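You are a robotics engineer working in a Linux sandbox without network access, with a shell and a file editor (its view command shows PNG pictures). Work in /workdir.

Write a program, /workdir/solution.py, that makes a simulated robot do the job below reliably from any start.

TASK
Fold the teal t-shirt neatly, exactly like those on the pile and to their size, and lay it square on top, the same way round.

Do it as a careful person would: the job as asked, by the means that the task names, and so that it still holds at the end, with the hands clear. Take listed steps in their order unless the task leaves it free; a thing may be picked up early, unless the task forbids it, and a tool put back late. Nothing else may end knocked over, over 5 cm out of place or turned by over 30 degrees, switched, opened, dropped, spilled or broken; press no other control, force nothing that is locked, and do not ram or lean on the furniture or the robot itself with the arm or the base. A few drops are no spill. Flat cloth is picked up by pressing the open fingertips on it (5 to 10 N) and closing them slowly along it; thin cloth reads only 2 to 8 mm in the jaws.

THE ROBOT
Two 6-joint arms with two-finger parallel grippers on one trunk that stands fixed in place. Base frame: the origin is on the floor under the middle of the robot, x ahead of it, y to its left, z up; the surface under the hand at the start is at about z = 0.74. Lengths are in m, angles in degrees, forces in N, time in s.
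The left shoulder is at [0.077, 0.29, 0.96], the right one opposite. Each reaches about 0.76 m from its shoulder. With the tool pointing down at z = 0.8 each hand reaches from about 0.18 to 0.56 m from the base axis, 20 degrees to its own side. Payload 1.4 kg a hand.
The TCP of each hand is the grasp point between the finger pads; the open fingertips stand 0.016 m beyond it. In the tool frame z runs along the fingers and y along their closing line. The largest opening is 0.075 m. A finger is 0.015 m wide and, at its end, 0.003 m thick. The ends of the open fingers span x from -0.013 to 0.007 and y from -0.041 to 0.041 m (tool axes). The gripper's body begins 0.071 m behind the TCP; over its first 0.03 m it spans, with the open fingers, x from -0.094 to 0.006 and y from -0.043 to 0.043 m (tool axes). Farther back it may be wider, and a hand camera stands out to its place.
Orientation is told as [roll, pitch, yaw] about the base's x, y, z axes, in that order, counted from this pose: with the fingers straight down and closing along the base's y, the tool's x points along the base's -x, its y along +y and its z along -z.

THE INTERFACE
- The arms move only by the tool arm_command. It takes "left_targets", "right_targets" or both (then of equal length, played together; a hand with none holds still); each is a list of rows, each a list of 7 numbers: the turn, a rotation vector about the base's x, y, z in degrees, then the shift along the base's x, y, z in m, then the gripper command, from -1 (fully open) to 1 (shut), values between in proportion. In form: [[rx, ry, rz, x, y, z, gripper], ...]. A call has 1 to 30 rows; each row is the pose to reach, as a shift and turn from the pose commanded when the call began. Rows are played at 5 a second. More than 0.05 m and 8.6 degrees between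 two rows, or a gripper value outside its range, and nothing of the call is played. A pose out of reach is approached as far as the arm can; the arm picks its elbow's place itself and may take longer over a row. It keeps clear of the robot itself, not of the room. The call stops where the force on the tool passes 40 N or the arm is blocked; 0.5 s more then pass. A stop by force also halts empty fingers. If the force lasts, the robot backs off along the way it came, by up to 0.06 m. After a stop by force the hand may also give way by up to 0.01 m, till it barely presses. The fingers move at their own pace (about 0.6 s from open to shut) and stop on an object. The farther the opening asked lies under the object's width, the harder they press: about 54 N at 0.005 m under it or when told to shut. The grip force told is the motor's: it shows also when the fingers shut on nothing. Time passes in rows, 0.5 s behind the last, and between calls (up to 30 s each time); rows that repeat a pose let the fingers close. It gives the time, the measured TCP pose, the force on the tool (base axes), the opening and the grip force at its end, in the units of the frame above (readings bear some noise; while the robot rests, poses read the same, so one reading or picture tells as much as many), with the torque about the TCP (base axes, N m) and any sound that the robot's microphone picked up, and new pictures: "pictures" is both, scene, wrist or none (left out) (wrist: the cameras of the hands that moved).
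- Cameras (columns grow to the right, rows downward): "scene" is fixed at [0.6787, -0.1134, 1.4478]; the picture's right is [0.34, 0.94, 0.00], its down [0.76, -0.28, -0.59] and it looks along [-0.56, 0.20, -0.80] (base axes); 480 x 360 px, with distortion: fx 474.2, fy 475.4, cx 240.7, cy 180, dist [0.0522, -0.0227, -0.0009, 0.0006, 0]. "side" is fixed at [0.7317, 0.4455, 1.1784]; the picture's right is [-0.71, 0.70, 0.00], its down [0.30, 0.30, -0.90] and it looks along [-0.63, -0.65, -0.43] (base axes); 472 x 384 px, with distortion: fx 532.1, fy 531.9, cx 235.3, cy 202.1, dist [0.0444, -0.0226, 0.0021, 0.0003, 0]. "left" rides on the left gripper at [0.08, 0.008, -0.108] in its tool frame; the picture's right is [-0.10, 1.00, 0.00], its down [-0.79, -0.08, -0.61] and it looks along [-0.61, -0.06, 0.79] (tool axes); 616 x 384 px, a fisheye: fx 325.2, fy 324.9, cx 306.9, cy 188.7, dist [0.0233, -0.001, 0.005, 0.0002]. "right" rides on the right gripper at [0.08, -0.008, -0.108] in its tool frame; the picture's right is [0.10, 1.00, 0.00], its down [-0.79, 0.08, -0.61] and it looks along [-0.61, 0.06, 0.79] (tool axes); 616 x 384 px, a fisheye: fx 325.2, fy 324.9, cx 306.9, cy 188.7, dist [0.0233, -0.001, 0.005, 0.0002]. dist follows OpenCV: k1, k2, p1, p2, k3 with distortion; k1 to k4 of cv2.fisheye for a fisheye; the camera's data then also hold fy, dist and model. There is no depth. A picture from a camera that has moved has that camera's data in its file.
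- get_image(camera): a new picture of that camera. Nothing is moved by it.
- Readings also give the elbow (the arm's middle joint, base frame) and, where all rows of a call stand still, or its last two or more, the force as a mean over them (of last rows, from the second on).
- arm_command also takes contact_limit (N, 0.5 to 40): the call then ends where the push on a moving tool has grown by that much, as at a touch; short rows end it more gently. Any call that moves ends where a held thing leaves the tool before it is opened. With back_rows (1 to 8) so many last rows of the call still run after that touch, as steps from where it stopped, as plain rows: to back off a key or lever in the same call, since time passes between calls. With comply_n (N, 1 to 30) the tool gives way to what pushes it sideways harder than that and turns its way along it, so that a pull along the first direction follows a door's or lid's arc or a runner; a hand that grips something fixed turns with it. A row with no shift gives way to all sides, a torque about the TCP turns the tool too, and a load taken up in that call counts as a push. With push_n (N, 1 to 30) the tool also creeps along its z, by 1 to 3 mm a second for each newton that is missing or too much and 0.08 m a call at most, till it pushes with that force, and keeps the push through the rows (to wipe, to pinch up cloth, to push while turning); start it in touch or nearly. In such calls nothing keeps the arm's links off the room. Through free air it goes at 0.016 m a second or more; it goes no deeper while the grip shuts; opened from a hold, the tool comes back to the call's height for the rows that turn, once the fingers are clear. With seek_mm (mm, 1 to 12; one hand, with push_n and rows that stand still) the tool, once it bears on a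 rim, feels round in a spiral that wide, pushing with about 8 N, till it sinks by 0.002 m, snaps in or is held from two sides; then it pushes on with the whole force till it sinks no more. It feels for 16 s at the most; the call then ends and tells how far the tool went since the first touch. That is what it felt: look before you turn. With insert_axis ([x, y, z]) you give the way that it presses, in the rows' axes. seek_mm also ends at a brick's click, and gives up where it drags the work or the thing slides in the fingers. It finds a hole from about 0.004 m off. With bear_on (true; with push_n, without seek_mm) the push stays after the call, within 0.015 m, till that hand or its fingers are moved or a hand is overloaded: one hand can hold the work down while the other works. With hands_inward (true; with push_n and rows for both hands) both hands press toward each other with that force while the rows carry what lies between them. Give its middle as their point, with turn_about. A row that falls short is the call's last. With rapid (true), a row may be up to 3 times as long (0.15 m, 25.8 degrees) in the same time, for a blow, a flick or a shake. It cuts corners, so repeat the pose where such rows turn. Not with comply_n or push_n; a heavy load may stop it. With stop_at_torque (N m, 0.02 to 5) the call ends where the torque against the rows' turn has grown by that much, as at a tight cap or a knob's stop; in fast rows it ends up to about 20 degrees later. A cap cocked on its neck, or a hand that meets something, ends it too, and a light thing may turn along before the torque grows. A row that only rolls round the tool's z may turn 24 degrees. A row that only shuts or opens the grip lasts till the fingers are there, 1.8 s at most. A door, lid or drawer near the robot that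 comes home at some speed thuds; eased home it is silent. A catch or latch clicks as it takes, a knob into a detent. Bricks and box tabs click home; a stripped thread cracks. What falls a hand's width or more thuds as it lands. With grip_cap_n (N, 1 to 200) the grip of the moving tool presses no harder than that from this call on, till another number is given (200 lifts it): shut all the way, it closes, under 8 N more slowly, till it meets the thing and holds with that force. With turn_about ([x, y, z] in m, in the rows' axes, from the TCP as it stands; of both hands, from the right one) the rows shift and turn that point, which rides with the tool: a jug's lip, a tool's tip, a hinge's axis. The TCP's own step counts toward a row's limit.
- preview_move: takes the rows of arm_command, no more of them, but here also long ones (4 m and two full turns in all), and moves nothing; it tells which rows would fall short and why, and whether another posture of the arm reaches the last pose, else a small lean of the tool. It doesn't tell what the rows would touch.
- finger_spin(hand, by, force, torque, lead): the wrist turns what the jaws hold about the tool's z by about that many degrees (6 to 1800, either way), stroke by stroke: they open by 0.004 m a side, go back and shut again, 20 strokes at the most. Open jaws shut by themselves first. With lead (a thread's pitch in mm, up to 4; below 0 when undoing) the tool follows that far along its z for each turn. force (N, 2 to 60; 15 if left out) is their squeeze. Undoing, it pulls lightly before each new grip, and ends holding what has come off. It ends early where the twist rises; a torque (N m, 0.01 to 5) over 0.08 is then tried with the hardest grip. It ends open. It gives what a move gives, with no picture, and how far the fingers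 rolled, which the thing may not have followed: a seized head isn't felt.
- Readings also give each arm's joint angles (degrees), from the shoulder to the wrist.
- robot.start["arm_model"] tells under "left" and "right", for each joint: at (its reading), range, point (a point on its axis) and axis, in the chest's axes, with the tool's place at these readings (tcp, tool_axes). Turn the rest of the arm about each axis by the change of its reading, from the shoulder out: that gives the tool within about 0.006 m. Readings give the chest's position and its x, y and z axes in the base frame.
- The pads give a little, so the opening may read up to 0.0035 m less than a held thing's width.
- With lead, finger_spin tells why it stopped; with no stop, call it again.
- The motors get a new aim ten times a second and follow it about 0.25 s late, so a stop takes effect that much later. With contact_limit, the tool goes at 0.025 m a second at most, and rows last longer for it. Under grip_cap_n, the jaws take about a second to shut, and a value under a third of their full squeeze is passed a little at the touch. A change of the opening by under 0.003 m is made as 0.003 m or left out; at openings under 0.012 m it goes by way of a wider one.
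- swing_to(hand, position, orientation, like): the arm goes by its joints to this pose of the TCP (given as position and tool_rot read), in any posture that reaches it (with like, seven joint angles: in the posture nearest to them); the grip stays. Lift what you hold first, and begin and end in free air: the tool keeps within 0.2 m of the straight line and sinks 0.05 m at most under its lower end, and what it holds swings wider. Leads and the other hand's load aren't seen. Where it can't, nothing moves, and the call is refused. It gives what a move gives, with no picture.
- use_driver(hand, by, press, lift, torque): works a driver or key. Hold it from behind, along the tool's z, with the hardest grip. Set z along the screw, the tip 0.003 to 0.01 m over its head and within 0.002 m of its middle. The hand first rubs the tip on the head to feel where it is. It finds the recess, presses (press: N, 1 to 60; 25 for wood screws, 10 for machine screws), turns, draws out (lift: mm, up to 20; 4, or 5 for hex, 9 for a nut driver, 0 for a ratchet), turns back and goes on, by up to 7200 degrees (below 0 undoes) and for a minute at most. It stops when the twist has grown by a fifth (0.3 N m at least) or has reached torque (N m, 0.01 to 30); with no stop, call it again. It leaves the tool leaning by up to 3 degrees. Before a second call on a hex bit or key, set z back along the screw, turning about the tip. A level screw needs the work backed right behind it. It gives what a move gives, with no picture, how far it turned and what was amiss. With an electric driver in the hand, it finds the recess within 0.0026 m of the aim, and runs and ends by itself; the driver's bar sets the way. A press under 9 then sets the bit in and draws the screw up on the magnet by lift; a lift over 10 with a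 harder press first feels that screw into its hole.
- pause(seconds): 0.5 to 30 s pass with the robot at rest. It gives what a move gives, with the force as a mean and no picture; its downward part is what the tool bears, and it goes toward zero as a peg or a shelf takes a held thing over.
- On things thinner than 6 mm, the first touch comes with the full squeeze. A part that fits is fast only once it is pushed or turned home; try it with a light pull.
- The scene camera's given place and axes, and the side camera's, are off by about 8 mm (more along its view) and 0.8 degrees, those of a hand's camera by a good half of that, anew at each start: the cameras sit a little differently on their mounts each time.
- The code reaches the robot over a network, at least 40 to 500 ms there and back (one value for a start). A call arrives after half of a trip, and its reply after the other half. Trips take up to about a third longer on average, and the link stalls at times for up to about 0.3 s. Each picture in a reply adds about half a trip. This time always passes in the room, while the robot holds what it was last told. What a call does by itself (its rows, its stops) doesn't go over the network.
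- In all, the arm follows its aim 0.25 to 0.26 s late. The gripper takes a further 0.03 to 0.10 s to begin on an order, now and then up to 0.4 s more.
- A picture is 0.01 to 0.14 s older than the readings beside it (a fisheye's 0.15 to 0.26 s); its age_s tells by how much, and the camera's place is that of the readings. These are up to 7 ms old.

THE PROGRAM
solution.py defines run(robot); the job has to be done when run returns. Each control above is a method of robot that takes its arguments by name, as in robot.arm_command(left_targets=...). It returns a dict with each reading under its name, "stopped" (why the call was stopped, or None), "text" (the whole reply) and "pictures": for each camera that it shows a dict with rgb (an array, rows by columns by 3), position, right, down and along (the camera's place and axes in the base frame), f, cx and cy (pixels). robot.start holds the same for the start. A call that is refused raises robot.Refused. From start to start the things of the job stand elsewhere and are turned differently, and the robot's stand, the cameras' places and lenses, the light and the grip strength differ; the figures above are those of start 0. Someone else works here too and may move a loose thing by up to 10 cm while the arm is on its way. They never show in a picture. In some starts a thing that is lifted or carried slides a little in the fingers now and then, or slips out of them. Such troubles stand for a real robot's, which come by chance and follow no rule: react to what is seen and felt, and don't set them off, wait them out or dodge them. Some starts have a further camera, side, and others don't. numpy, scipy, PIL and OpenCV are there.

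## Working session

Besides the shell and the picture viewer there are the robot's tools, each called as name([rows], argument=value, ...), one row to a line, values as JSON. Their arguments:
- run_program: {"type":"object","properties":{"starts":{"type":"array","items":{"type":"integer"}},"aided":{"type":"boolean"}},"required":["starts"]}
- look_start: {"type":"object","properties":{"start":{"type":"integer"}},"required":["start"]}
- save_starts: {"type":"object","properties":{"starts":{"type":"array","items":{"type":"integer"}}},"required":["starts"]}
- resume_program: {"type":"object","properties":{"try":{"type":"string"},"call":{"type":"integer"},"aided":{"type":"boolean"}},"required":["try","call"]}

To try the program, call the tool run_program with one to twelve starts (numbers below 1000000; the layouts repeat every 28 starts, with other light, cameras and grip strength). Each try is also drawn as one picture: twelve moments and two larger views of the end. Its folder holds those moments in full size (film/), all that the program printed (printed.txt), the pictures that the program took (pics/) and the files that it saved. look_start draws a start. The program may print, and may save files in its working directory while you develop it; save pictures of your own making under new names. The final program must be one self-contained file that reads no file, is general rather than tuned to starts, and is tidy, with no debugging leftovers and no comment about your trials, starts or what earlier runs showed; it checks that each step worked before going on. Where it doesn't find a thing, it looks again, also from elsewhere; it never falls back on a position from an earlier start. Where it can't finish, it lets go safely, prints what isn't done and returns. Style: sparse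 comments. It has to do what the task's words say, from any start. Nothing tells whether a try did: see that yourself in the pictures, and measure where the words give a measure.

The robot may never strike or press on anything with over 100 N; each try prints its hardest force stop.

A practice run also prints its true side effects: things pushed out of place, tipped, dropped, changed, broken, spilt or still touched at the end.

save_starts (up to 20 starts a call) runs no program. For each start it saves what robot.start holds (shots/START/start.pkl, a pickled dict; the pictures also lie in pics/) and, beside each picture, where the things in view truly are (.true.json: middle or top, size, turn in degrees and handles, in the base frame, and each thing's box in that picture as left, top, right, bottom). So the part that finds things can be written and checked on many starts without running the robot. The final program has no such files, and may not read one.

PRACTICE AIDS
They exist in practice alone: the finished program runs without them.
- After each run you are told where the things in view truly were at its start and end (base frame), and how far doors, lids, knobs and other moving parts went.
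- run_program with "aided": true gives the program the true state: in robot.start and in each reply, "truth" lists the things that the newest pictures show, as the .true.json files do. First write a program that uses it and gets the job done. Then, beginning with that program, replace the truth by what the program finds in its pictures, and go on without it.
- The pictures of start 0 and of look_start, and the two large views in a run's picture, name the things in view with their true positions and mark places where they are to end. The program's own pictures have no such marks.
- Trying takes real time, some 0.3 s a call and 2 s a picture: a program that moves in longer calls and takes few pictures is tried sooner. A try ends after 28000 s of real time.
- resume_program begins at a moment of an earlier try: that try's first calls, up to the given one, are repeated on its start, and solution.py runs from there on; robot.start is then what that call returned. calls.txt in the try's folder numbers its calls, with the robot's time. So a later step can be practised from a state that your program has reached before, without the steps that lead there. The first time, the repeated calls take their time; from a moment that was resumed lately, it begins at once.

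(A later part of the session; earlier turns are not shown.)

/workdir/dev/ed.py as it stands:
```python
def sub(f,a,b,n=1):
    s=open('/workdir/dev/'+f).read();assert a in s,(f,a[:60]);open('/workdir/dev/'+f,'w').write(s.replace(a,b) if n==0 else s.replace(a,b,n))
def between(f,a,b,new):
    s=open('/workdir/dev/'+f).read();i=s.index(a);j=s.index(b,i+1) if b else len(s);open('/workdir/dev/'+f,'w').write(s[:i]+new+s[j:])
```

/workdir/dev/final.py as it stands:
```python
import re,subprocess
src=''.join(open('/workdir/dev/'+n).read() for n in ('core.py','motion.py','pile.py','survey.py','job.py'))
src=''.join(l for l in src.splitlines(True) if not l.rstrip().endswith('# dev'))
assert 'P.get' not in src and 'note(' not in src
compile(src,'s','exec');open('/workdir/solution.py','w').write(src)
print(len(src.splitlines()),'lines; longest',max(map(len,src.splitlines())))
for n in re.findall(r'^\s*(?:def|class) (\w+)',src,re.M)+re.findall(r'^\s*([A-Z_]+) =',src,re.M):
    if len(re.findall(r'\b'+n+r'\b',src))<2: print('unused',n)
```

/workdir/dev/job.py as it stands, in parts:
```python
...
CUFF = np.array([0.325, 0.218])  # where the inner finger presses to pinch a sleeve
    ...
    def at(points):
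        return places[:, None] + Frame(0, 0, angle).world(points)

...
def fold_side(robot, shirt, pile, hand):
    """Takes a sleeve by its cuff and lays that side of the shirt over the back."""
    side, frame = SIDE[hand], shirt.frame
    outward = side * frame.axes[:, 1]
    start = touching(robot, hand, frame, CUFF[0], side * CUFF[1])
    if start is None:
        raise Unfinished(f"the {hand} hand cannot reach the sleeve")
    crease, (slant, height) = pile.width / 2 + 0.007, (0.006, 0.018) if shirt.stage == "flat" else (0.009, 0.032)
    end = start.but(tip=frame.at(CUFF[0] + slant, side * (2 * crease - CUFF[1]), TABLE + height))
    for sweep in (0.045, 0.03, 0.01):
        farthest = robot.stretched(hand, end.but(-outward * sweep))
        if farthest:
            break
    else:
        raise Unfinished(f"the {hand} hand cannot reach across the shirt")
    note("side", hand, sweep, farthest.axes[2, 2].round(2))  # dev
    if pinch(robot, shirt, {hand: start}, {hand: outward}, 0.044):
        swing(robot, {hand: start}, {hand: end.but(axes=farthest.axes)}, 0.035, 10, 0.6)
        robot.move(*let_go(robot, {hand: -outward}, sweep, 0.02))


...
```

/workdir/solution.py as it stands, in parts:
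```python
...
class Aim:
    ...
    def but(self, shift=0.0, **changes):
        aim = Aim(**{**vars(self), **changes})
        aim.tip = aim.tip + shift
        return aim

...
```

```bash
cd /workdir/dev; cp job.py old/job_050.py; cat > /tmp/e.py <<'EOF'
from ed import *
sub('job.py','''    crease, (slant, height) = pile.width / 2 + 0.007, (0.006, 0.018) if shirt.stage == "flat" else (0.009, 0.032)
    end = start.but(tip=frame.at(CUFF[0] + slant, side''','''    crease, height = pile.width / 2 + 0.007, 0.018 if shirt.stage == "flat" else 0.032
    end = start.but(tip=frame.at(CUFF[0] + 0.008, side''')
EOF
PYTHONPATH=. python3 /tmp/e.py; python3 final.py; wc /workdir/solution.py; sed -n 1,480p /workdir/solution.py
```

```text
1212 lines; longest 146
unused run
 1212  7362 60280 /workdir/solution.py
"""Fold the teal t-shirt like those on the pile and lay it on top of them."""
import functools
import itertools

import cv2
import numpy as np
from scipy.optimize import least_squares
from scipy.spatial.transform import Rotation

HANDS = ("left", "right")
SIDE = {"left": 1, "right": -1}
UP = np.array([0.0, 0.0, 1.0])
TOOL_DOWN = np.diag([-1.0, 1.0, -1.0])
TABLE = 0.74
CLOTH = TABLE + 0.002
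TIP = 0.016
FULL_OPENING = 0.075
JOINTS = [0, 1, 3, 4, 5, 6]
JOINT_STIFFNESS = np.array([80.0, 80.0, 80.0, 10.0, 10.0, 10.0])

# The shirt's left half: u runs from the hem to the collar, v to the left.
HALF_PATTERN = np.array([[0, .1665], [.260, .165], [.245, .2045], [.332, .2585], [.342, .253],
                         [.397, .153], [.429, .074], [.443, .052], [.431, .033], [.427, 0]])
PATTERN = np.vstack([HALF_PATTERN, HALF_PATTERN[-2::-1] * [1, -1]])
SHOULDER, NECK = 0.421, 0.427
FOLDED = np.array([0.206, 0.178])  # such a shirt's usual folded size


class Unfinished(Exception):
    pass


# ---------------------------------------------------------------- geometry

def turn(vector):
    return Rotation.from_rotvec(vector).as_matrix()


def turn_vector(matrix):
    return Rotation.from_matrix(matrix).as_rotvec()


def orientation(roll, pitch, yaw):
    return Rotation.from_euler("xyz", [roll, pitch, yaw], degrees=True).as_matrix() @ TOOL_DOWN


def wrap(angle):
    return (angle + np.pi) % (2 * np.pi) - np.pi


def nearest_edge(points, polygon):
    """Signed distance to a clockwise polygon (outside positive) and the outward normal there."""
    step = np.roll(polygon, -1, 0) - polygon
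    rel = points[:, None] - polygon
    along = np.clip((rel * step).sum(2) / (step * step).sum(1), 0, 1)
    off = rel - along[..., None] * step
    beside = (rel[..., 1] < 0) != (rel[..., 1] < step[:, 1])
    ahead = (rel[..., 1] * step[:, 0] - rel[..., 0] * step[:, 1]) * step[:, 1] > 0
    inside = (beside & ahead).sum(1) % 2 == 1
    k = np.linalg.norm(off, axis=2).argmin(1)
    off, step = off[np.arange(len(points)), k], step[k]
    normal = np.c_[-step[:, 1], step[:, 0]] / np.linalg.norm(step, axis=1)[:, None]
    return np.linalg.norm(off, axis=1) * np.where(inside, -1, 1), normal


def box(length, width):
    return np.array([[0, width / 2], [length, width / 2], [length, -width / 2], [0, -width / 2]])


class Frame:
    """A place and heading on the table."""

    def __init__(self, x, y, angle):
        self.origin, self.angle = np.array([x, y, 0.0]), angle
        self.axes = turn(angle * UP)

    def at(self, u, v, z=TABLE):
        return self.origin + self.axes @ [u, v, z]

    def world(self, local):
        return np.asarray(local) @ self.axes[:2, :2].T + self.origin[:2]

    def local(self, points):
        return (np.asarray(points)[..., :2] - self.origin[:2]) @ self.axes[:2, :2]

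    def grid(self, u, v, z):
        u, v = np.meshgrid(u, v, indexing="ij")
        return np.dstack([self.world(np.dstack([u, v])), np.full_like(u, z)])

    def moved(self, u, v, angle=0.0):
        return Frame(*self.at(u, v)[:2], self.angle + angle)

    def tool(self, yaw=0.0, lean=0.0, roll=0.0):
        """Tool orientation in degrees: lean is about the closing line, roll about the finger's width."""
        return self.axes @ orientation(roll, -lean, yaw)

    def gap(self, other, points):
        return np.linalg.norm(self.world(points) - other.world(points), axis=1).max()


# ---------------------------------------------------------------- arms

class Arm:
    """Kinematics of one arm, as its motors read and as it truly stands."""

    # Joint offsets, shift of the base, turn and shift of the camera on its mount.
    SPREAD = np.array([.012, .02, .02, .05, .04, .05] + [.015] * 3 + [.008] * 3 + [.004] * 3)

    def __init__(self, start, hand):
        model, chest = start["arm_model"][hand], np.array(start["chest position"])
        self.hand = hand
        self.home = np.radians(model["at"])[JOINTS]
        self.range = np.radians(model["range"])[JOINTS] + [0.035, -0.035]
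        self.range[2, 0] = np.radians(38)  # a straighter elbow upsets the arm
        self.points = np.array(model["point"])[JOINTS] + chest
        self.axes = np.array(model["axis"], float)[JOINTS]
        self.axes /= np.linalg.norm(self.axes, axis=1)[:, None]
        self.tcp = np.array(model["tcp"]) + chest
        self.tool = Rotation.from_matrix(np.array(model["tool_axes"]).T).as_matrix()
        self.errors = np.zeros(15)
        picture = start["pictures"][hand]
        position, axes = self.forward(self.joints(start))[:2]
        self.mount = axes.T @ (picture["position"] - position), axes.T @ picture_axes(picture)

    def joints(self, reply):
        return np.radians(reply[self.hand + "_joint angles"])[JOINTS]

    def forward(self, q):
        """TCP, tool axes and Jacobian for joint angles."""
        axes, shift, points, directions = np.eye(3), np.zeros(3), [], []
        for point, axis, step in zip(self.points, self.axes, turn(self.axes * (q - self.home)[:, None])):
            points.append(axes @ point + shift)
            directions.append(axes @ axis)
            shift, axes = shift + axes @ (point - step @ point), axes @ step
        tcp = axes @ self.tcp + shift
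        return tcp, axes @ self.tool, np.vstack([np.cross(directions, tcp - points).T, np.transpose(directions)])

    def true_pose(self, q, errors=None):
        errors = self.errors if errors is None else errors
        position, axes, _ = self.forward(q + errors[:6])
        return position + errors[6:9], axes

    def true_mount(self, errors):
        return self.mount[0] + errors[12:15], turn(errors[9:12]) @ self.mount[1]

    def camera(self, q, errors=None):
        errors = self.errors if errors is None else errors
        position, axes = self.true_pose(q, errors)
        shift, tilt = self.true_mount(errors)
        return position + axes @ shift, axes @ tilt

    def solve(self, position, axes, q=None):
        """Joint readings at which the tool truly has this pose, and the miss in place and turn; the turn yields first."""
        if q is None:
            out = position - self.points[0]
            q = np.array([np.arctan2(out[1], out[0]) * self.axes[0, 2], 0.4, 1.7, 0.7, np.pi / 2, 0])
        for i in range(30):
            here, facing, jacobian = self.forward(q + self.errors[:6])
            miss = np.r_[position - here - self.errors[6:9], turn_vector(axes @ facing.T)]
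            weight = np.repeat([1, 0.2 if i < 14 else 0.04], 3)
            if np.linalg.norm(weight * miss) < 1e-4:
                break
            jacobian = jacobian * weight[:, None]
            pull = jacobian.T @ (weight * miss)
            jacobian[:, np.where(pull > 0, q >= self.range[:, 1], q <= self.range[:, 0])] = 0
            step = np.linalg.solve(jacobian.T @ jacobian + 5e-5 * np.eye(6), jacobian.T @ (weight * miss))
            q = np.clip(q + step * 0.4 / max(0.4, np.abs(step).max()), *self.range.T)
        return q, np.linalg.norm(miss[:3]), np.linalg.norm(miss[3:])

    def one_row(self, start, end):
        (here, before, _), (there, after, _) = self.forward(start), self.forward(end)
        return np.linalg.norm(there - here) < 0.0495 and np.linalg.norm(turn_vector(after @ before.T)) < np.radians(8.3)

    def reaches(self, position, axes):
        return max(self.solve(position, axes)[1:]) < 0.005


# ---------------------------------------------------------------- pictures

def picture_axes(picture):
    return Rotation.from_matrix(np.array([picture[k] for k in ("right", "down", "along")]).T).as_matrix()


class View:
    """A hand camera's picture with the camera's true pose."""

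    def __init__(self, reply, arm):
        picture = reply["pictures"][arm.hand]
        self.arm, self.q, self.rgb = arm, arm.joints(reply), picture["rgb"]
        self.focal = np.array([picture["f"], picture["fy"]])
        self.centre = np.array([picture["cx"], picture["cy"]])
        self.lens = np.r_[np.asarray(picture["dist"])[::-1], 1]
        r, g, b = np.moveaxis(cv2.GaussianBlur(self.rgb.astype(np.float32), (0, 0), 0.8), 2, 0)
        self.teal = (g - r > 0.16 * (g + r) + 3) & (g > 0.85 * b)
        self.grey, self.warmth = (r + g + b) / 3, (r - b) / (r + b + 1)
        self.wood = (self.warmth > 0.07) & (r > g) & (r > 45)
        self.wood_warmth, bright = (np.percentile(kind[self.wood], 75) if self.wood.any() else 1 for kind in (self.warmth, r))
        self.bare = self.wood & (self.warmth > 0.6 * self.wood_warmth) & (r > 0.45 * bright)
        self.rim = self.rays(self.rim_pixels())

    @property
    def position(self):
        return self.arm.camera(self.q)[0]

    @property
    def axes(self):
        return self.arm.camera(self.q)[1]

    def rays(self, pixels):
        m = (pixels - self.centre) / self.focal
        radius = np.linalg.norm(m, axis=1) + 1e-12
        angle = radius
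        for _ in range(6):
            angle = radius / np.polyval(self.lens, angle ** 2)
        return np.c_[m * (np.sin(angle) / radius)[:, None], np.cos(angle)]

    def pixels(self, local):
        radius = np.linalg.norm(local[..., :2], axis=-1) + 1e-12
        angle = np.arctan2(radius, local[..., 2])
        return local[..., :2] * (angle * np.polyval(self.lens, angle ** 2) / radius)[..., None] * self.focal + self.centre

    def sample(self, image, points):
        """An image's values at a grid of points in the room; 0 out of sight."""
        pixels = self.pixels((points - self.position) @ self.axes).astype(np.float32)
        return cv2.remap(image.astype(np.float32), pixels[..., 0], pixels[..., 1], cv2.INTER_LINEAR)

    def rim_at(self, z):
        """Where the rays along the cloth's rim meet a level, and the way there from the camera."""
        rays = self.rim @ self.axes.T
        rays = rays[rays[:, 2] < -0.2]
        way = rays * (z - self.position[2]) / rays[:, 2:]
        return self.position + way, way

    def rim_pixels(self):
        """Sub-pixel points where teal cloth borders on the wooden table."""
        mask = cv2.morphologyEx(self.teal.astype(np.uint8), cv2.MORPH_OPEN, np.ones((3, 3), np.uint8))
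        contours = [c[:, 0] for c in cv2.findContours(mask, cv2.RETR_EXTERNAL, cv2.CHAIN_APPROX_NONE)[0] if len(c) > 60]
        if not contours:
            return np.zeros((0, 2))
        points = np.vstack(contours)[::3]
        soft = cv2.GaussianBlur(mask.astype(np.float32), (0, 0), 2.0)
        outward = -np.stack([cv2.Sobel(soft, cv2.CV_32F, *d)[points[:, 1], points[:, 0]] for d in ((1, 0), (0, 1))], 1)
        outward /= np.linalg.norm(outward, axis=1)[:, None] + 1e-9
        steps = np.arange(-3, 6.01, 0.5)
        lines = (points[:, None] + steps[:, None] * outward[:, None]).astype(np.float32)

        def across(image):
            return cv2.remap(image.astype(np.float32), lines[..., 0], lines[..., 1], cv2.INTER_LINEAR)

        good = (across(self.wood)[:, -4:].min(1) > 0.5) & (across(self.teal)[:, 0] > 0.5)
        red = across(cv2.GaussianBlur(self.rgb[..., 0].astype(np.float32), (0, 0), 0.6))
        low, high = red[:, :3].mean(1, keepdims=True), red[:, -4:].mean(1, keepdims=True)
        edge = steps[-1] + 0.25 - 0.5 * np.clip((red - low) / np.maximum(high - low, 10), 0, 1).sum(1)
        return (points + edge[:, None] * outward)[good]

    def fingertips(self):
        """Pairs of an open fingertip's place in the tool frame and the ray on which it is seen."""
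        light = cv2.GaussianBlur(self.rgb.max(2).astype(np.float32), (0, 0), 0.7)
        found = []
        for y in (-0.040, 0.040):
            tip = np.array([0.0045, y, TIP])
            column, row = self.pixels((tip - self.arm.mount[0]) @ self.arm.mount[1]).astype(int) - 40
            window = light[row:row + 90, column:column + 80]
            dark, behind = np.percentile(window, 5), np.percentile(window[:10], 30)
            labels = cv2.connectedComponents((window < (dark + behind) / 2).astype(np.uint8))[1]
            rows, columns = np.nonzero(labels == np.bincount(labels[-1][labels[-1] > 0], minlength=2).argmax())
            if behind > 2 * dark and len(rows) and rows.min() > 3:
                pixel = [columns[rows <= rows.min() + 2].mean() + column, rows.min() + row - 0.5]
                found.append((tip, self.rays(np.array([pixel]))[0]))
        return found


def table_grid(step, z):
    return Frame(0, 0, 0).grid(np.arange(0, 1, step), np.arange(-0.85, 0.85, step), z)


def covered(grid, polygon, margin=0.0):
    return nearest_edge(grid[..., :2].reshape(-1, 2), polygon)[0].reshape(grid.shape[:-1]) < margin


class Cover:
    """A map of one level: 1 where the views show teal cloth, -1 where the table, 0 where neither."""

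    STEP = 0.006

    def __init__(self, views, z, leave_out=None):
        self.grid = table_grid(self.STEP, z)
        teal, bare = (sum(v.sample(getattr(v, kind), self.grid) for v in views) for kind in ("teal", "bare"))
        self.cloth = (teal - bare) / np.maximum(teal + bare, 1)
        if leave_out is not None:
            self.cloth[covered(self.grid, leave_out, 0.02) & (self.cloth > 0)] = 0

    def find(self, polygon, degrees):
        """The frame in which a polygon best covers cloth with bare table round it, and a score up to 1."""
        size, middle = 57, (polygon.min(0) + polygon.max(0)) / 2
        cloth, best = np.pad(self.cloth, size).astype(np.float32), (None, -np.inf)
        for angle in np.radians(degrees):
            corners = Frame(0, 0, angle).world(polygon - middle) / self.STEP + size
            inside = cv2.fillPoly(np.zeros((2 * size + 1,) * 2, np.uint8), [np.int32(corners[:, ::-1].round())], 1)
            kernel = 2.0 * inside - cv2.dilate(inside, cv2.getStructuringElement(cv2.MORPH_ELLIPSE, (11, 11)))
            scores = cv2.matchTemplate(cloth, kernel.astype(np.float32), cv2.TM_CCORR) / np.abs(kernel).sum()
            i, j = np.unravel_index(scores.argmax(), scores.shape)
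            if scores[i, j] > best[1]:
                best = Frame(*self.grid[i, j, :2], angle).moved(*-middle), scores[i, j]
        return best

    def misfit(self, polygon):
        """The area of bare table inside a polygon and of cloth round it."""
        off = nearest_edge(self.grid[..., :2].reshape(-1, 2), polygon)[0].reshape(self.cloth.shape)
        wrong = (off < -0.01) & (self.cloth < -0.5) | (off > 0.01) & (off < 0.2) & (self.cloth > 0.5)
        return wrong.sum() * self.STEP ** 2


def rims(views, z, leave_out=None):
    points, way = (np.concatenate(part) for part in zip(*(v.rim_at(z) for v in views)))
    keep = slice(None) if leave_out is None else ~covered(points, leave_out, 0.015)
    return points[keep], way[keep]


def fit_shape(rim, outline, frame, sizes=(), slack=(), thickness=0.0, top_only=False):
    """Fits a frame and the sizes of outline(*sizes) to rim points; None if there are too few."""
    points, way = rim
    off, outward = nearest_edge(frame.local(points), outline(*sizes))
    near = np.abs(off) < 0.05
    across = (outward * (way @ frame.axes)[:, :2]).sum(1)
    if top_only:
        near &= across > 0.03
    points, noise = points[near], (0.001 + 0.004 * np.linalg.norm(way, axis=1) + thickness * np.abs(across / way[:, 2]))[near]
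    if len(points) < 40:
        return None

    def misses(x):
        off = nearest_edge(Frame(*x[:3]).local(points), outline(*x[3:]))[0]
        return np.r_[off / noise, (x[3:] - sizes) / slack]

    x, play = np.r_[frame.origin[:2], frame.angle, sizes], np.r_[1, 1, 1, 7 * np.array(slack)]
    bounds = x - play, x + play
    for scale in (5, 1.5):
        x = least_squares(misses, x, bounds=bounds, loss="cauchy", f_scale=scale, x_scale=0.01, max_nfev=25).x
    return Frame(*x[:3]), x[3:]


# ---------------------------------------------------------------- calibration on the flat shirt

def camera_over_shirt(view, shirt):
    """The camera's pose in the shirt's frame from the outline alone, with its weight; None if too little fits."""
    position, axes = shirt.axes.T @ (view.position - shirt.origin), shirt.axes.T @ view.axes
    prior, drift = np.diag([1 / .06 ** 2] * 3 + [1 / .04 ** 2] * 3), np.zeros(6)
    for scale in np.r_[np.geomspace(0.04, 0.003, 14), [0.003] * 4]:
        rays = view.rim @ axes.T
        rays = rays[rays[:, 2] < -0.15]
        if len(rays) < 50:
            return None
        reach = (CLOTH - position[2]) / rays[:, 2]
        off, normal = nearest_edge((position + rays * reach[:, None])[:, :2], PATTERN)
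        slope = np.c_[normal, -(normal * rays[:, :2]).sum(1) / rays[:, 2]]
        gain = 1 / (reach * np.linalg.norm(slope, axis=1))
        jacobian = np.c_[np.cross(rays, slope) * reach[:, None], slope] * gain[:, None]
        off = off * gain
        weight = 1 / (1 + (off / scale) ** 2) ** 2 / scale ** 2
        information = jacobian.T @ (jacobian * weight[:, None])
        step = -np.linalg.solve(information + prior, jacobian.T @ (off * weight) + prior @ drift)
        position, axes, drift = position + step[3:], turn(step[:3]) @ axes, drift + step
    if (np.abs(off) < 0.004).sum() < max(50, 0.35 * len(off)):
        return None
    spread = np.linalg.inv(information + 0.01 * prior) + np.diag([.003 ** 2] * 3 + [.001 ** 2] * 3)
    return position, axes, np.linalg.cholesky(np.linalg.inv(spread)).T


def calibrate(arms, views, shirt):
    """Fits both arms' errors and the shirt's frame to the views; None if they disagree."""
    sightings = [(view, pose) for view in views if (pose := camera_over_shirt(view, shirt))]
    tips = [(view.arm.hand, *pair) for view in views for pair in view.fingertips()]

    def misses(x):
        errors, frame = dict(zip(HANDS, x[:30].reshape(2, 15))), Frame(*x[30:])
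        parts = []
        for view, (position, axes, weight) in sightings:
            here, facing = view.arm.camera(view.q, errors[view.arm.hand])
            turned = turn_vector(frame.axes.T @ facing @ axes.T)
            parts.append(weight @ np.r_[turned, frame.axes.T @ (here - frame.origin) - position])
        mounts = {hand: arms[hand].true_mount(errors[hand]) for hand in HANDS}
        for hand, tip, ray in tips:
            parts.append(np.cross(mounts[hand][1] @ ray, tip - mounts[hand][0]) / 0.001)
        return np.concatenate(parts + [errors[hand] / Arm.SPREAD for hand in HANDS])

    x = np.r_[np.zeros(30), shirt.origin[:2], shirt.angle]
    fit = least_squares(misses, x, loss="soft_l1", f_scale=2.0, x_scale=0.01, max_nfev=15)
    errors = np.linalg.norm(fit.fun[:6 * len(sightings)].reshape(-1, 6), axis=1)
    agreeing = [view.arm.hand for (view, _), error in zip(sightings, errors) if error < 6]
    if min(agreeing.count(hand) for hand in HANDS) < 3 or (errors > 15).sum() > 1:
        return None
    for hand, errors in zip(HANDS, fit.x[:30].reshape(2, 15)):
        arms[hand].errors = errors
    return Frame(*fit.x[30:])


# ---------------------------------------------------------------- motion

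class Aim:
    """Where the middle between the fingertips is to be, with the opening and the downward press."""

    # Balls round the camera and the gripper's corners: place from the fingertips, radius.
    BULGES = np.array([[.08, 0, -.124, .035]] + [[x, y, -.087, .012] for x in (-.094, .006) for y in (-.043, .043)])

    WRIST = np.array([[0, 0, -back, .045] for back in (.05, .08, .12, .16, .2)])
    STAND = np.array([0.17, 0.86])  # x and z of the front edge of the robot's own stand

    def __init__(self, tip, axes, opening=FULL_OPENING, press=0.0):
        self.tip, self.axes, self.opening, self.press = np.asarray(tip, float), axes, opening, press

    @property
    def tcp(self):
        return self.tip - TIP * self.axes[:, 2]

    @property
    def underside(self):
        return self.tip[2] + (self.BULGES[:, :3] @ self.axes[2] - self.BULGES[:, 3]).min()

    @property
    def clears_stand(self):
        balls = np.vstack([self.BULGES, self.WRIST])
        beyond = np.maximum((self.tip + balls[:, :3] @ self.axes.T)[:, ::2] - self.STAND, 0)
        return (np.linalg.norm(beyond, axis=1) > balls[:, 3]).all()

    def but(self, shift=0.0, **changes):
        aim = Aim(**{**vars(self), **changes})
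        aim.tip = aim.tip + shift
        return aim

    def tilted(self, axis, degrees):
        return self.but(axes=turn(np.radians(degrees) * axis) @ self.axes)

    def rows_to(self, other, pace):
        return max(np.linalg.norm(other.tcp - self.tcp) / pace,
                   np.degrees(np.linalg.norm(turn_vector(other.axes @ self.axes.T))) / max(7.5, 150 * pace) + abs(other.press - self.press) / 3.5)

    def toward(self, other, t):
        axes = turn(t * turn_vector(other.axes @ self.axes.T)) @ self.axes
        return Aim(self.tip + t * (other.tip - self.tip), axes,
                   self.opening + t * (other.opening - self.opening), self.press + t * (other.press - self.press))


class Robot:
    """Moves the hands to true poses and keeps track of what they were last told."""

    LEEWAY = sorted(((lean, spin) for lean in range(0, 67, 3) for spin in range(-45, 46, 15)),
                    key=lambda pair: pair[0] + abs(pair[1]))

    def __init__(self, robot):
        self.robot, self.reply = robot, robot.start
        self.arms = {hand: Arm(robot.start, hand) for hand in HANDS}
        self.told = {hand: arm.joints(robot.start) for hand, arm in self.arms.items()}
        self.aims = {hand: self.pose(hand, self.told[hand]) for hand in HANDS}

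    def pose(self, hand, q, opening=FULL_OPENING):
        position, axes = self.arms[hand].true_pose(q)
        return Aim(position + TIP * axes[:, 2], axes, opening)

    def where(self, hand):
        return self.pose(hand, self.arms[hand].joints(self.reply), self.opening(hand))

    def opening(self, hand):
        return self.reply[hand + "_gripper_width"]

    def holds(self, hand):
        return self.opening(hand) > 0.001

    def refresh(self, hand, q=None):
        """Renews the hand's aim from joint angles that stand for its command."""
        self.told[hand] = self.told[hand] if q is None else q
        self.aims[hand] = self.pose(hand, self.told[hand], self.aims[hand].opening)

    def reaches(self, hand, aim, floor=TABLE):
        return aim.underside > floor and self.arms[hand].reaches(aim.tcp, aim.axes)

    def stretched(self, hand, aim, floor=TABLE):
        """The aim, leaned away from the shoulder and spun no more than it takes to reach it; None if in vain."""
        hinge = np.cross(aim.tip - self.arms[hand].points[0], UP)
        for lean, spin in self.LEEWAY:
```

```bash
sleep 2; sed -n 481,880p /workdir/solution.py
```

```text
            trial = aim.tilted(aim.axes[:, 2], spin).tilted(hinge / np.linalg.norm(hinge), lean)
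            if self.reaches(hand, trial, floor):
                return trial
        return None

    def near(self, hand, aim):
        """A pose in free air that the hand reaches, as like the aim as can be."""
        rest = resting(hand).but(opening=aim.opening)
        return next(filter(None, (self.stretched(hand, aim.toward(rest, t)) for t in (0, 0.15, 0.3, 0.6))), rest)

    def steps(self, legs, pace):
        """Cuts legs, each {hand: aim} with an optional least number of rows, into rows of {hand: (joint angles, aim)}."""
        hands = [hand for hand in HANDS if any(hand in leg for leg in legs)]
        rows = [{hand: (self.told[hand], self.aims[hand]) for hand in hands}]
        for leg in legs:
            ends = {hand: (aim, leg.get(hand, aim)) for hand, (_, aim) in rows[-1].items()}
            count = int(np.ceil(max(leg.get("rows", 1), *(a.rows_to(b, pace) for a, b in ends.values()))))
            for i in range(1, count + 1):
                rows.append({})
                for hand, (start, goal) in ends.items():
                    arm, aim = self.arms[hand], start.toward(goal, i / count)
                    q, miss, _ = arm.solve(aim.tcp, aim.axes, rows[-2][hand][0])
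                    rows[-1][hand] = q - aim.press * arm.forward(q)[2][2] / JOINT_STIFFNESS, aim
                    if i == count and miss > 0.02:
                        raise Unfinished(f"the {hand} hand cannot reach {goal.tip.round(2)}")
        return rows

    def targets(self, rows):
        targets = {}
        for hand in rows[0]:
            origin, axes, _ = self.arms[hand].forward(self.told[hand])
            targets[hand + "_targets"] = lines = []
            for q, aim in (row[hand] for row in rows):
                position, facing, _ = self.arms[hand].forward(q)
                grip = np.clip(1 - 2 * aim.opening / FULL_OPENING, -1, 1)
                lines.append([*np.degrees(turn_vector(facing @ axes.T)).tolist(), *(position - origin).tolist(), float(grip)])
        return targets

    def play(self, rows, **options):
        """Plays the rows after the first, splitting any that are too long; False if the robot stopped or fell short."""
        queue, rows = rows[:0:-1], rows[:1]
        while queue:
            last, row = rows[-1], queue[-1]
            if all(self.arms[hand].one_row(last[hand][0], row[hand][0]) for hand in row):
                rows.append(queue.pop())
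            else:
                queue.append({h: ((last[h][0] + row[h][0]) / 2, last[h][1].toward(row[h][1], 0.5)) for h in row})
        for part in np.array_split(rows[1:], (len(rows) + 28) // 30):
            self.reply = self.robot.arm_command(**self.targets(part), **options)
            failed = self.reply["stopped"] or "out of reach" in self.reply["text"]
            for hand in part[-1]:
                self.told[hand], self.aims[hand] = part[-1][hand]
                if failed:
                    self.refresh(hand, self.arms[hand].joints(self.reply))
            if failed:
                return False
        return True

    def move(self, *legs, pace=0.04, **options):
        return self.play(self.steps(legs, pace), **options)

    def travel(self, aims):
        """Brings hands to their aims and any other that is open to rest; a hand in the other's way goes first."""
        first = min(HANDS, key=lambda hand: (hand in aims, SIDE[hand] * self.aims[hand].tip[1]))
        if first not in aims and self.aims[first].opening > 0.01 and np.linalg.norm(self.aims[first].tip - resting(first).tip) > 0.04:
            self.fly({first: resting(first)})
        elif first in aims and SIDE[first] * self.aims[first].tip[1] < 0.03:
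            self.fly({first: aims[first]})
        return self.fly(aims)

    def fly(self, aims):
        """Goes through free air by the joints, never below the straight way."""
        rows = [{hand: (self.told[hand], self.aims[hand]) for hand in aims}]
        goals = {hand: self.arms[hand].solve(aim.tcp, aim.axes)[0] for hand, aim in aims.items()}
        count = int(np.ceil(max(2, *(self.aims[hand].rows_to(aim, 0.04) for hand, aim in aims.items()),
                                *(np.abs(q - self.told[hand]).max() / 0.14 for hand, q in goals.items()))))
        for t in np.arange(1, count + 1) / count:
            rows.append({})
            for hand, aim in aims.items():
                q = self.told[hand] + t * (goals[hand] - self.told[hand])
                pose = self.pose(hand, q, aim.opening)
                pose.tip[2] = max(pose.tip[2], self.aims[hand].toward(aim, t).tip[2])
                rows[-1][hand] = self.arms[hand].solve(pose.tcp, pose.axes, q)[0], pose
        return self.play(rows)

    def views(self, *hands):
        """Lets the hands come to rest in free air and gives their pictures."""
        self.move({**{hand: self.aims[hand] for hand in hands}, "rows": 2}, pictures="wrist")
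        for hand in hands:
            if np.linalg.norm(self.where(hand).tip - self.aims[hand].tip) > 0.025:
                self.refresh(hand, self.arms[hand].joints(self.reply))
        return [View(self.reply, self.arms[hand]) for hand in hands]

    def release(self):
        """Lowers whatever the hands hold till it touches down, then opens and lifts them."""
        shut = {hand: aim.but(press=0) for hand, aim in self.aims.items() if aim.opening < 0.01}
        if any(self.holds(hand) for hand in shut):
            self.move({hand: self.near(hand, aim.but(min(TABLE + 0.04 - aim.tip[2], 0) * UP)) for hand, aim in shut.items()}, contact_limit=12)
        low = {hand: aim.but(opening=FULL_OPENING, press=0) for hand, aim in self.aims.items() if hand in shut or aim.tip[2] < TABLE + 0.07}
        if low:
            self.move({**low, "rows": 3}, {hand: self.near(hand, aim.but(0.1 * UP)) for hand, aim in low.items()})

    def look(self, aims):
        self.travel({hand: self.near(hand, aim) for hand, aim in aims.items()})
        return self.views(*aims)


def resting(hand):
    return Aim([0.32, SIDE[hand] * 0.3, 0.97], TOOL_DOWN)


# ---------------------------------------------------------------- the pile and the table

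class Pile:
    """The pile's top shirt: a frame at the middle of its lower fold that points to the collar, its size and height."""

    def __init__(self, frame, size, top, views):
        self.frame, self.size, self.top = frame, size, top
        self.length, self.width = (size + FOLDED) / 2  # the usual size steadies the measured one
        self.ink = ink_map(views, frame, size, top, -0.005)
        self.middle = frame.at(size[0] / 2, 0, top)
        self.outline = frame.world(box(*size))

    def shadow(self, views):
        """The outline of the table's part that the pile hides from these views."""
        corners = [self.outline] + [v.position[:2] + (self.outline - v.position[:2]) * (v.position[2] - TABLE)
                                    / max(v.position[2] - self.top, 0.05) for v in views]
        return cv2.convexHull(np.vstack(corners).astype(np.float32), clockwise=True)[:, 0].astype(float)

    def find_print(self, views, z):
        """How like the pile's print that on a level over it is, up to 1, and the frame that it gives."""
        found = []
        for angle in np.radians(np.arange(-24, 25, 2)):
            frame = self.frame.moved(self.size[0] / 2, 0, angle).moved(-self.size[0] / 2, 0)
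            scores = cv2.matchTemplate(ink_map(views, frame, self.size, z, 0.055), self.ink, cv2.TM_CCOEFF_NORMED)
            shift = np.array(np.unravel_index(scores.argmax(), scores.shape)) * 0.002 - 0.06
            found.append((scores.max(), frame.moved(*shift)))
        return max(found, key=lambda pair: pair[0])


def side_of(point):
    return "left" if point[1] > 0 else "right"


def print_on(view, points):
    """Where white print shows among points on teal cloth."""
    red, cloth = view.sample(view.rgb[..., 0], points), view.sample(view.teal, points) > 0.5
    if not cloth.any():
        return cloth
    return (red > 2 * np.median(red[cloth]) + 15) & (view.sample(view.warmth, points) < 0.7 * view.wood_warmth)


def ink_map(views, frame, size, z, margin):
    grid = frame.grid(np.arange(-margin, size[0] + margin, 0.002), np.arange(-size[1] / 2 - margin, size[1] / 2 + margin, 0.002), z)
    return cv2.GaussianBlur(np.mean([print_on(view, grid) for view in views], 0).astype(np.float32), (0, 0), 1.5)


def views_over(robot, middle, hand=None):
    """Two views down on a place, from either side of it."""
    hand = hand or side_of(middle)
    out = middle - robot.arms[hand].points[0]
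    frame = Frame(*middle[:2], np.arctan2(out[1], out[0]))
    return [robot.look({hand: Aim(frame.at(0, s * 0.02, middle[2] + 0.19), frame.tool(-90 * s, -8))})[0]
            for s in (SIDE[hand], -SIDE[hand])]


def level_of(views, middle):
    """The height at which two views of a place agree best."""
    span = np.arange(-0.07, 0.07, 0.002)

    def likeness(z):
        a, b = (v.sample(v.grey, Frame(*middle[:2], 0).grid(span, span, z)) for v in views)
        both = (a > 0) & (b > 0)
        return np.corrcoef(a[both], b[both])[0, 1] if both.mean() > 0.2 else -1

    return max(np.arange(TABLE + 0.01, TABLE + 0.16, 0.002), key=likeness)


def measure_pile(views, middle, shirt):
    """The pile from two views down on it; None if it does not show."""
    top = level_of(views, middle)
    frame, score = Cover(views, top - 0.01, shirt).find(box(*FOLDED), np.arange(-90, 90, 4))
    fit = fit_shape(rims(views, top - 0.006), box, frame, FOLDED, (0.003, 0.003), top_only=True)
    if score < 0.5 or fit is None:
        return None
    frame, size = fit
    u, v = np.arange(0.015, size[0] - 0.015, 0.002), np.arange(-0.07, 0.07, 0.002)
    ink = sum(print_on(view, frame.grid(u, v, top)) for view in views).sum(1)
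    if ink @ (u - size[0] / 2) > 0:  # the print lies below the collar, toward the fold
        frame = frame.moved(size[0], 0, np.pi)
    return Pile(frame, size, top, views)


def find_pile(robot, views, shirt):
    """Looks for the pile beside the shirt's outline, from farther out each time."""
    for y, yaw in ((0.36, 10), (0.5, 35), (0.2, 0)):
        views += robot.look({hand: Aim([0.28, SIDE[hand] * y, 1.0], orientation(0, 0, SIDE[hand] * yaw)) for hand in HANDS})
        frame, score = Cover(views, TABLE + 0.04, shirt).find(box(*FOLDED), np.arange(-90, 90, 10))
        middle = frame.at(FOLDED[0] / 2, 0, TABLE + 0.06)
        pile = score > 0.35 and measure_pile(views_over(robot, middle), middle, shirt)
        if pile:
            return pile
    raise Unfinished("the pile was not found")


class Table:
    """How far each place lies inside the table's top."""

    STEP = 0.005

    def __init__(self, views, shirt):
        grid, votes = table_grid(self.STEP, TABLE), 0
        for view in views:
            warm = view.warmth > 0.6 * view.wood_warmth
            kind = np.where(view.teal, 1, np.where(warm, 1, -1) * (view.grey > 70))
            votes = votes + view.sample(kind, grid) / np.linalg.norm(grid - view.position, axis=2) ** 3
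        top = cv2.morphologyEx(np.uint8((votes > 0) | covered(grid, shirt)), cv2.MORPH_CLOSE, np.ones((5, 5), np.uint8))
        self.corner, self.depths = grid[0, 0, :2], self.STEP * cv2.distanceTransform(top, cv2.DIST_L2, 3)

    def depth(self, points):
        cells = np.clip(np.round((points - self.corner) / self.STEP).astype(int), 0, np.array(self.depths.shape) - 1)
        return self.depths[cells[..., 0], cells[..., 1]]


# ---------------------------------------------------------------- finding the shirt

# Hand poses for the calibration: x, y on the hand's side, z, lean, twist.
SURVEY = [(.27, .14, .98, 0, 0), (.30, .11, .86, 0, 10), (.40, .27, .90, 0, 0), (.53, .24, .90, 25, 0), (.27, .20, .90, 18, -15)]


def facing(hand, target, x, y, z, lean, twist):
    """A pose on the hand's own side from which its camera faces a point."""
    tip = np.array([x, SIDE[hand] * y, z])
    out = tip - [0.06, SIDE[hand] * 0.3, z]
    bearing = np.arctan2(out[1], out[0])
    heading = np.arctan2(*(target[:2] - tip[:2])[::-1]) + SIDE[hand] * np.radians(twist)
    heading = bearing + np.clip(wrap(heading - bearing), -1.9, 1.9)
    return Aim(tip, turn(heading * UP) @ TOOL_DOWN).tilted(np.cross(out, UP) / np.linalg.norm(out), lean)


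def survey(robot):
    """Finds the flat shirt and calibrates both arms on its outline; gives its frame and the views."""
    views = [View(robot.reply, arm) for arm in robot.arms.values()]
    for y in (0.14, 0.3, 0.2, None):
        shirt, score = Cover(views, CLOTH).find(PATTERN, np.arange(-180, 180, 6))
        if score > 0.5:
            for pose in SURVEY:
                views += robot.look({hand: facing(hand, shirt.at(0.2, 0), *pose) for hand in HANDS})
            shirt = calibrate(robot.arms, views, shirt)
            for hand in HANDS:
                robot.refresh(hand)
            if shirt:
                return shirt, views
        if y:
            views = robot.look({hand: Aim([0.28, SIDE[hand] * y, 1.0], TOOL_DOWN) for hand in HANDS})
    raise Unfinished("no flat teal t-shirt was found")


def flat():
    return PATTERN


def one_side(low, high):
    return np.vstack([[0, low], [SHOULDER, high], PATTERN[7:]])


def both_sides(start, low, high, collar):
    return np.vstack([[start, low], [SHOULDER, high], PATTERN[7:12] + [0, collar], [SHOULDER, -high], [start, -low]])


# The stages of the fold: outline, its sizes and their slack, the height of the rim.
STAGES = {"flat": (flat, (), (), CLOTH),
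          "one side": (one_side, (.093, .093), (.005, .005), CLOTH + .002),
          "strip": (both_sides, (0, .093, .093, 0), (.003, .005, .005, .003), CLOTH + .006),
          "packet": (both_sides, (.22, .09, .09, 0), (.005, .004, .003, .002), CLOTH + .014)}


class Shirt:
    """The shirt as it lies: its stage, the frame of its flat pattern and its outline in that frame."""

    def __init__(self, stage, frame, sizes=()):
        self.stage, self.frame, self.sizes = stage, frame, sizes
        self.shape, self.level = STAGES[stage][0](*sizes), STAGES[stage][3]
        self.outline = frame.world(self.shape)
        self.centre = (self.shape[0, 0] + NECK) / 2
        self.middle = frame.at(self.centre, 0)

    def placed(self, middle, angle):
        return Shirt(self.stage, Frame(*middle[:2], angle).moved(-self.centre, 0), self.sizes)

    def still_there(self, views):
        """False if bare table shows where the shirt should lie."""
        cover = Cover(views, CLOTH)
        bare = (cover.cloth[covered(cover.grid, self.outline, -0.015)] < -0.5).sum() * cover.STEP ** 2
        return bare < 0.001

    def face_up(self, views):
        grid = self.frame.grid(self.centre + np.arange(-0.07, 0.07, 0.002), np.arange(-0.06, 0.06, 0.002), TABLE + 0.025)
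        ink = max(print_on(view, grid).mean() for view in views)
        return ink > 0.03


def recognise(views, pile, angle):
    """The stage that fits the views best, and the area that does not fit it."""
    hidden, found = pile.shadow(views), []
    for stage, (outline, sizes, slack, level) in STAGES.items():
        cover = Cover(views, level, hidden)
        frame, score = cover.find(outline(*sizes), np.degrees(angle) + np.arange(-40, 41, 4))
        fit = score > 0.3 and fit_shape(rims(views, level, hidden), outline, frame, sizes, slack, level - CLOTH)
        if fit:
            shirt = Shirt(stage, *fit)
            found.append((shirt, cover.misfit(shirt.outline)))
    return min(found, key=lambda pair: pair[1], default=(None, np.inf))


def overview(robot, point):
    frame = Frame(*point[:2], 0)
    return robot.look({hand: Aim(frame.at(0, side * 0.19, 0.97), frame.tool(-80 * side)) for hand, side in SIDE.items()})


def locate(robot, pile, expected):
    """Looks at the shirt where it should be, then again over where it is."""
    for ahead in (-0.03, -0.03, -0.12, 0.06, -0.03):
        close = expected.stage == "packet" and ahead == -0.03
        views = views_over(robot, expected.middle + 0.03 * UP) if close else overview(robot, expected.middle + [ahead, 0, 0])
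        shirt, misfit = recognise(views, pile, expected.frame.angle)
        if shirt and misfit < 0.006 and np.linalg.norm(shirt.middle - expected.middle) < 0.13 and (close or shirt.stage != "packet"):
            shirt.turned = shirt.stage == "packet" and shirt.face_up(views)
            return shirt
        expected = shirt or expected
    raise Unfinished("the shirt does not lie as any stage of the fold should")


# ---------------------------------------------------------------- making room

CUFF = np.array([0.325, 0.218])  # where the inner finger presses to pinch a sleeve
HAND_ROOM = box(0.40, 0.52)
NEAREST_PINCH = 0.27  # nearer than this the hands meet the robot's own stand


def strain(robot, table, pile, places, angle, slack=0.0):
    """How far the arms must stretch to fold a shirt with its hem at each place; infinite without room for it."""
    def at(points):
        return places[:, None] + Frame(0, 0, angle).world(points)

    border = np.vstack([np.linspace(a, b, 12) for a, b in zip(HAND_ROOM, np.roll(HAND_ROOM, -1, 0))])
    beside = np.abs(pile.frame.local(at(border)) - [pile.size[0] / 2, 0]) - pile.size / 2
    room = ((np.linalg.norm(np.maximum(beside, 0), axis=2).min(1) > 0.03 - slack)
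            & (table.depth(at(PATTERN)).min(1) > 0.025 - slack)
            & (at([[0.04, 0.075], [0.04, -0.075]])[..., 0].min(1) > NEAREST_PINCH + 0.012 - slack))
    cost = 0.01 * angle ** 2
    for hand, side in SIDE.items():
        spots = at(np.array([CUFF, [CUFF[0], -0.02], [0.37, 0.075]]) * [1, side])
        cost = cost + (np.maximum(np.linalg.norm(spots - robot.arms[hand].points[0, :2], axis=2) - 0.47, 0) ** 2).sum(1)
    return np.where(room, cost, np.inf)


def best_place(robot, table, pile, shirt):
    """A frame with room to fold in, within easy reach and not far from the shirt."""
    places = Frame(0, 0, 0).grid(np.arange(0.2, 0.42, 0.005), np.arange(-0.25, 0.25, 0.01), 0)[..., :2].reshape(-1, 2)
    best = np.inf, None
    for angle in np.radians(np.arange(-20, 21, 2)):
        way = places + Frame(0, 0, angle).world([0.22, 0]) - shirt.frame.world([0.22, 0])
        costs = (strain(robot, table, pile, places, angle) + 0.12 * np.linalg.norm(way, axis=1)
                 + 0.04 * abs(wrap(angle - shirt.frame.angle)))
        if costs.min() < best[0]:
            best = costs.min(), Frame(*places[costs.argmin()], angle)
    if best[1] is None:
        raise Unfinished("there is no room to fold the shirt")
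    return best


def touching(robot, hand, frame, u, v, yaw=0, least=0):
    """A pose with both fingertips on the cloth that leans no more than it takes to get there; None if out of reach."""
    poses = (Aim(frame.at(u, v, TABLE + 0.001 + 0.005 * np.sin(np.radians(lean))), frame.tool(yaw, lean))
             for lean in range(least, 43, 3))
    return next((aim for aim in poses if robot.reaches(hand, aim)), None)


def each(aims, shift=0.0, rows=1, **changes):
    return {**{hand: aim.but(shift, **changes) for hand, aim in aims.items()}, "rows": rows}


def hovering(robot, aims):
    return {hand: robot.near(hand, aim.but(0.07 * UP)) for hand, aim in aims.items()}


def approach(robot, shirt, aims):
    """Brings the hands over their aims; False if the shirt is no longer under them."""
    return robot.travel(hovering(robot, aims)) and shirt.still_there(robot.views(*aims))


def handholds(robot, shirt, goal):
    """Spots for the left and right hand from which the shirt is drawn to the goal with the least cloth pushed ahead."""
    cloth = Frame(0, 0, 0).grid(np.arange(0.01, 0.44, 0.02), np.arange(-0.25, 0.26, 0.02), 0)
    cloth = cloth[covered(cloth, shirt.shape)][:, :2]
    way = shirt.frame.local(goal.world(cloth)) - cloth
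    way /= np.linalg.norm(way, axis=1)[:, None] + 1e-9
    friction = np.r_[way.mean(0), (cloth[:, 0] * way[:, 1] - cloth[:, 1] * way[:, 0]).mean()]
```

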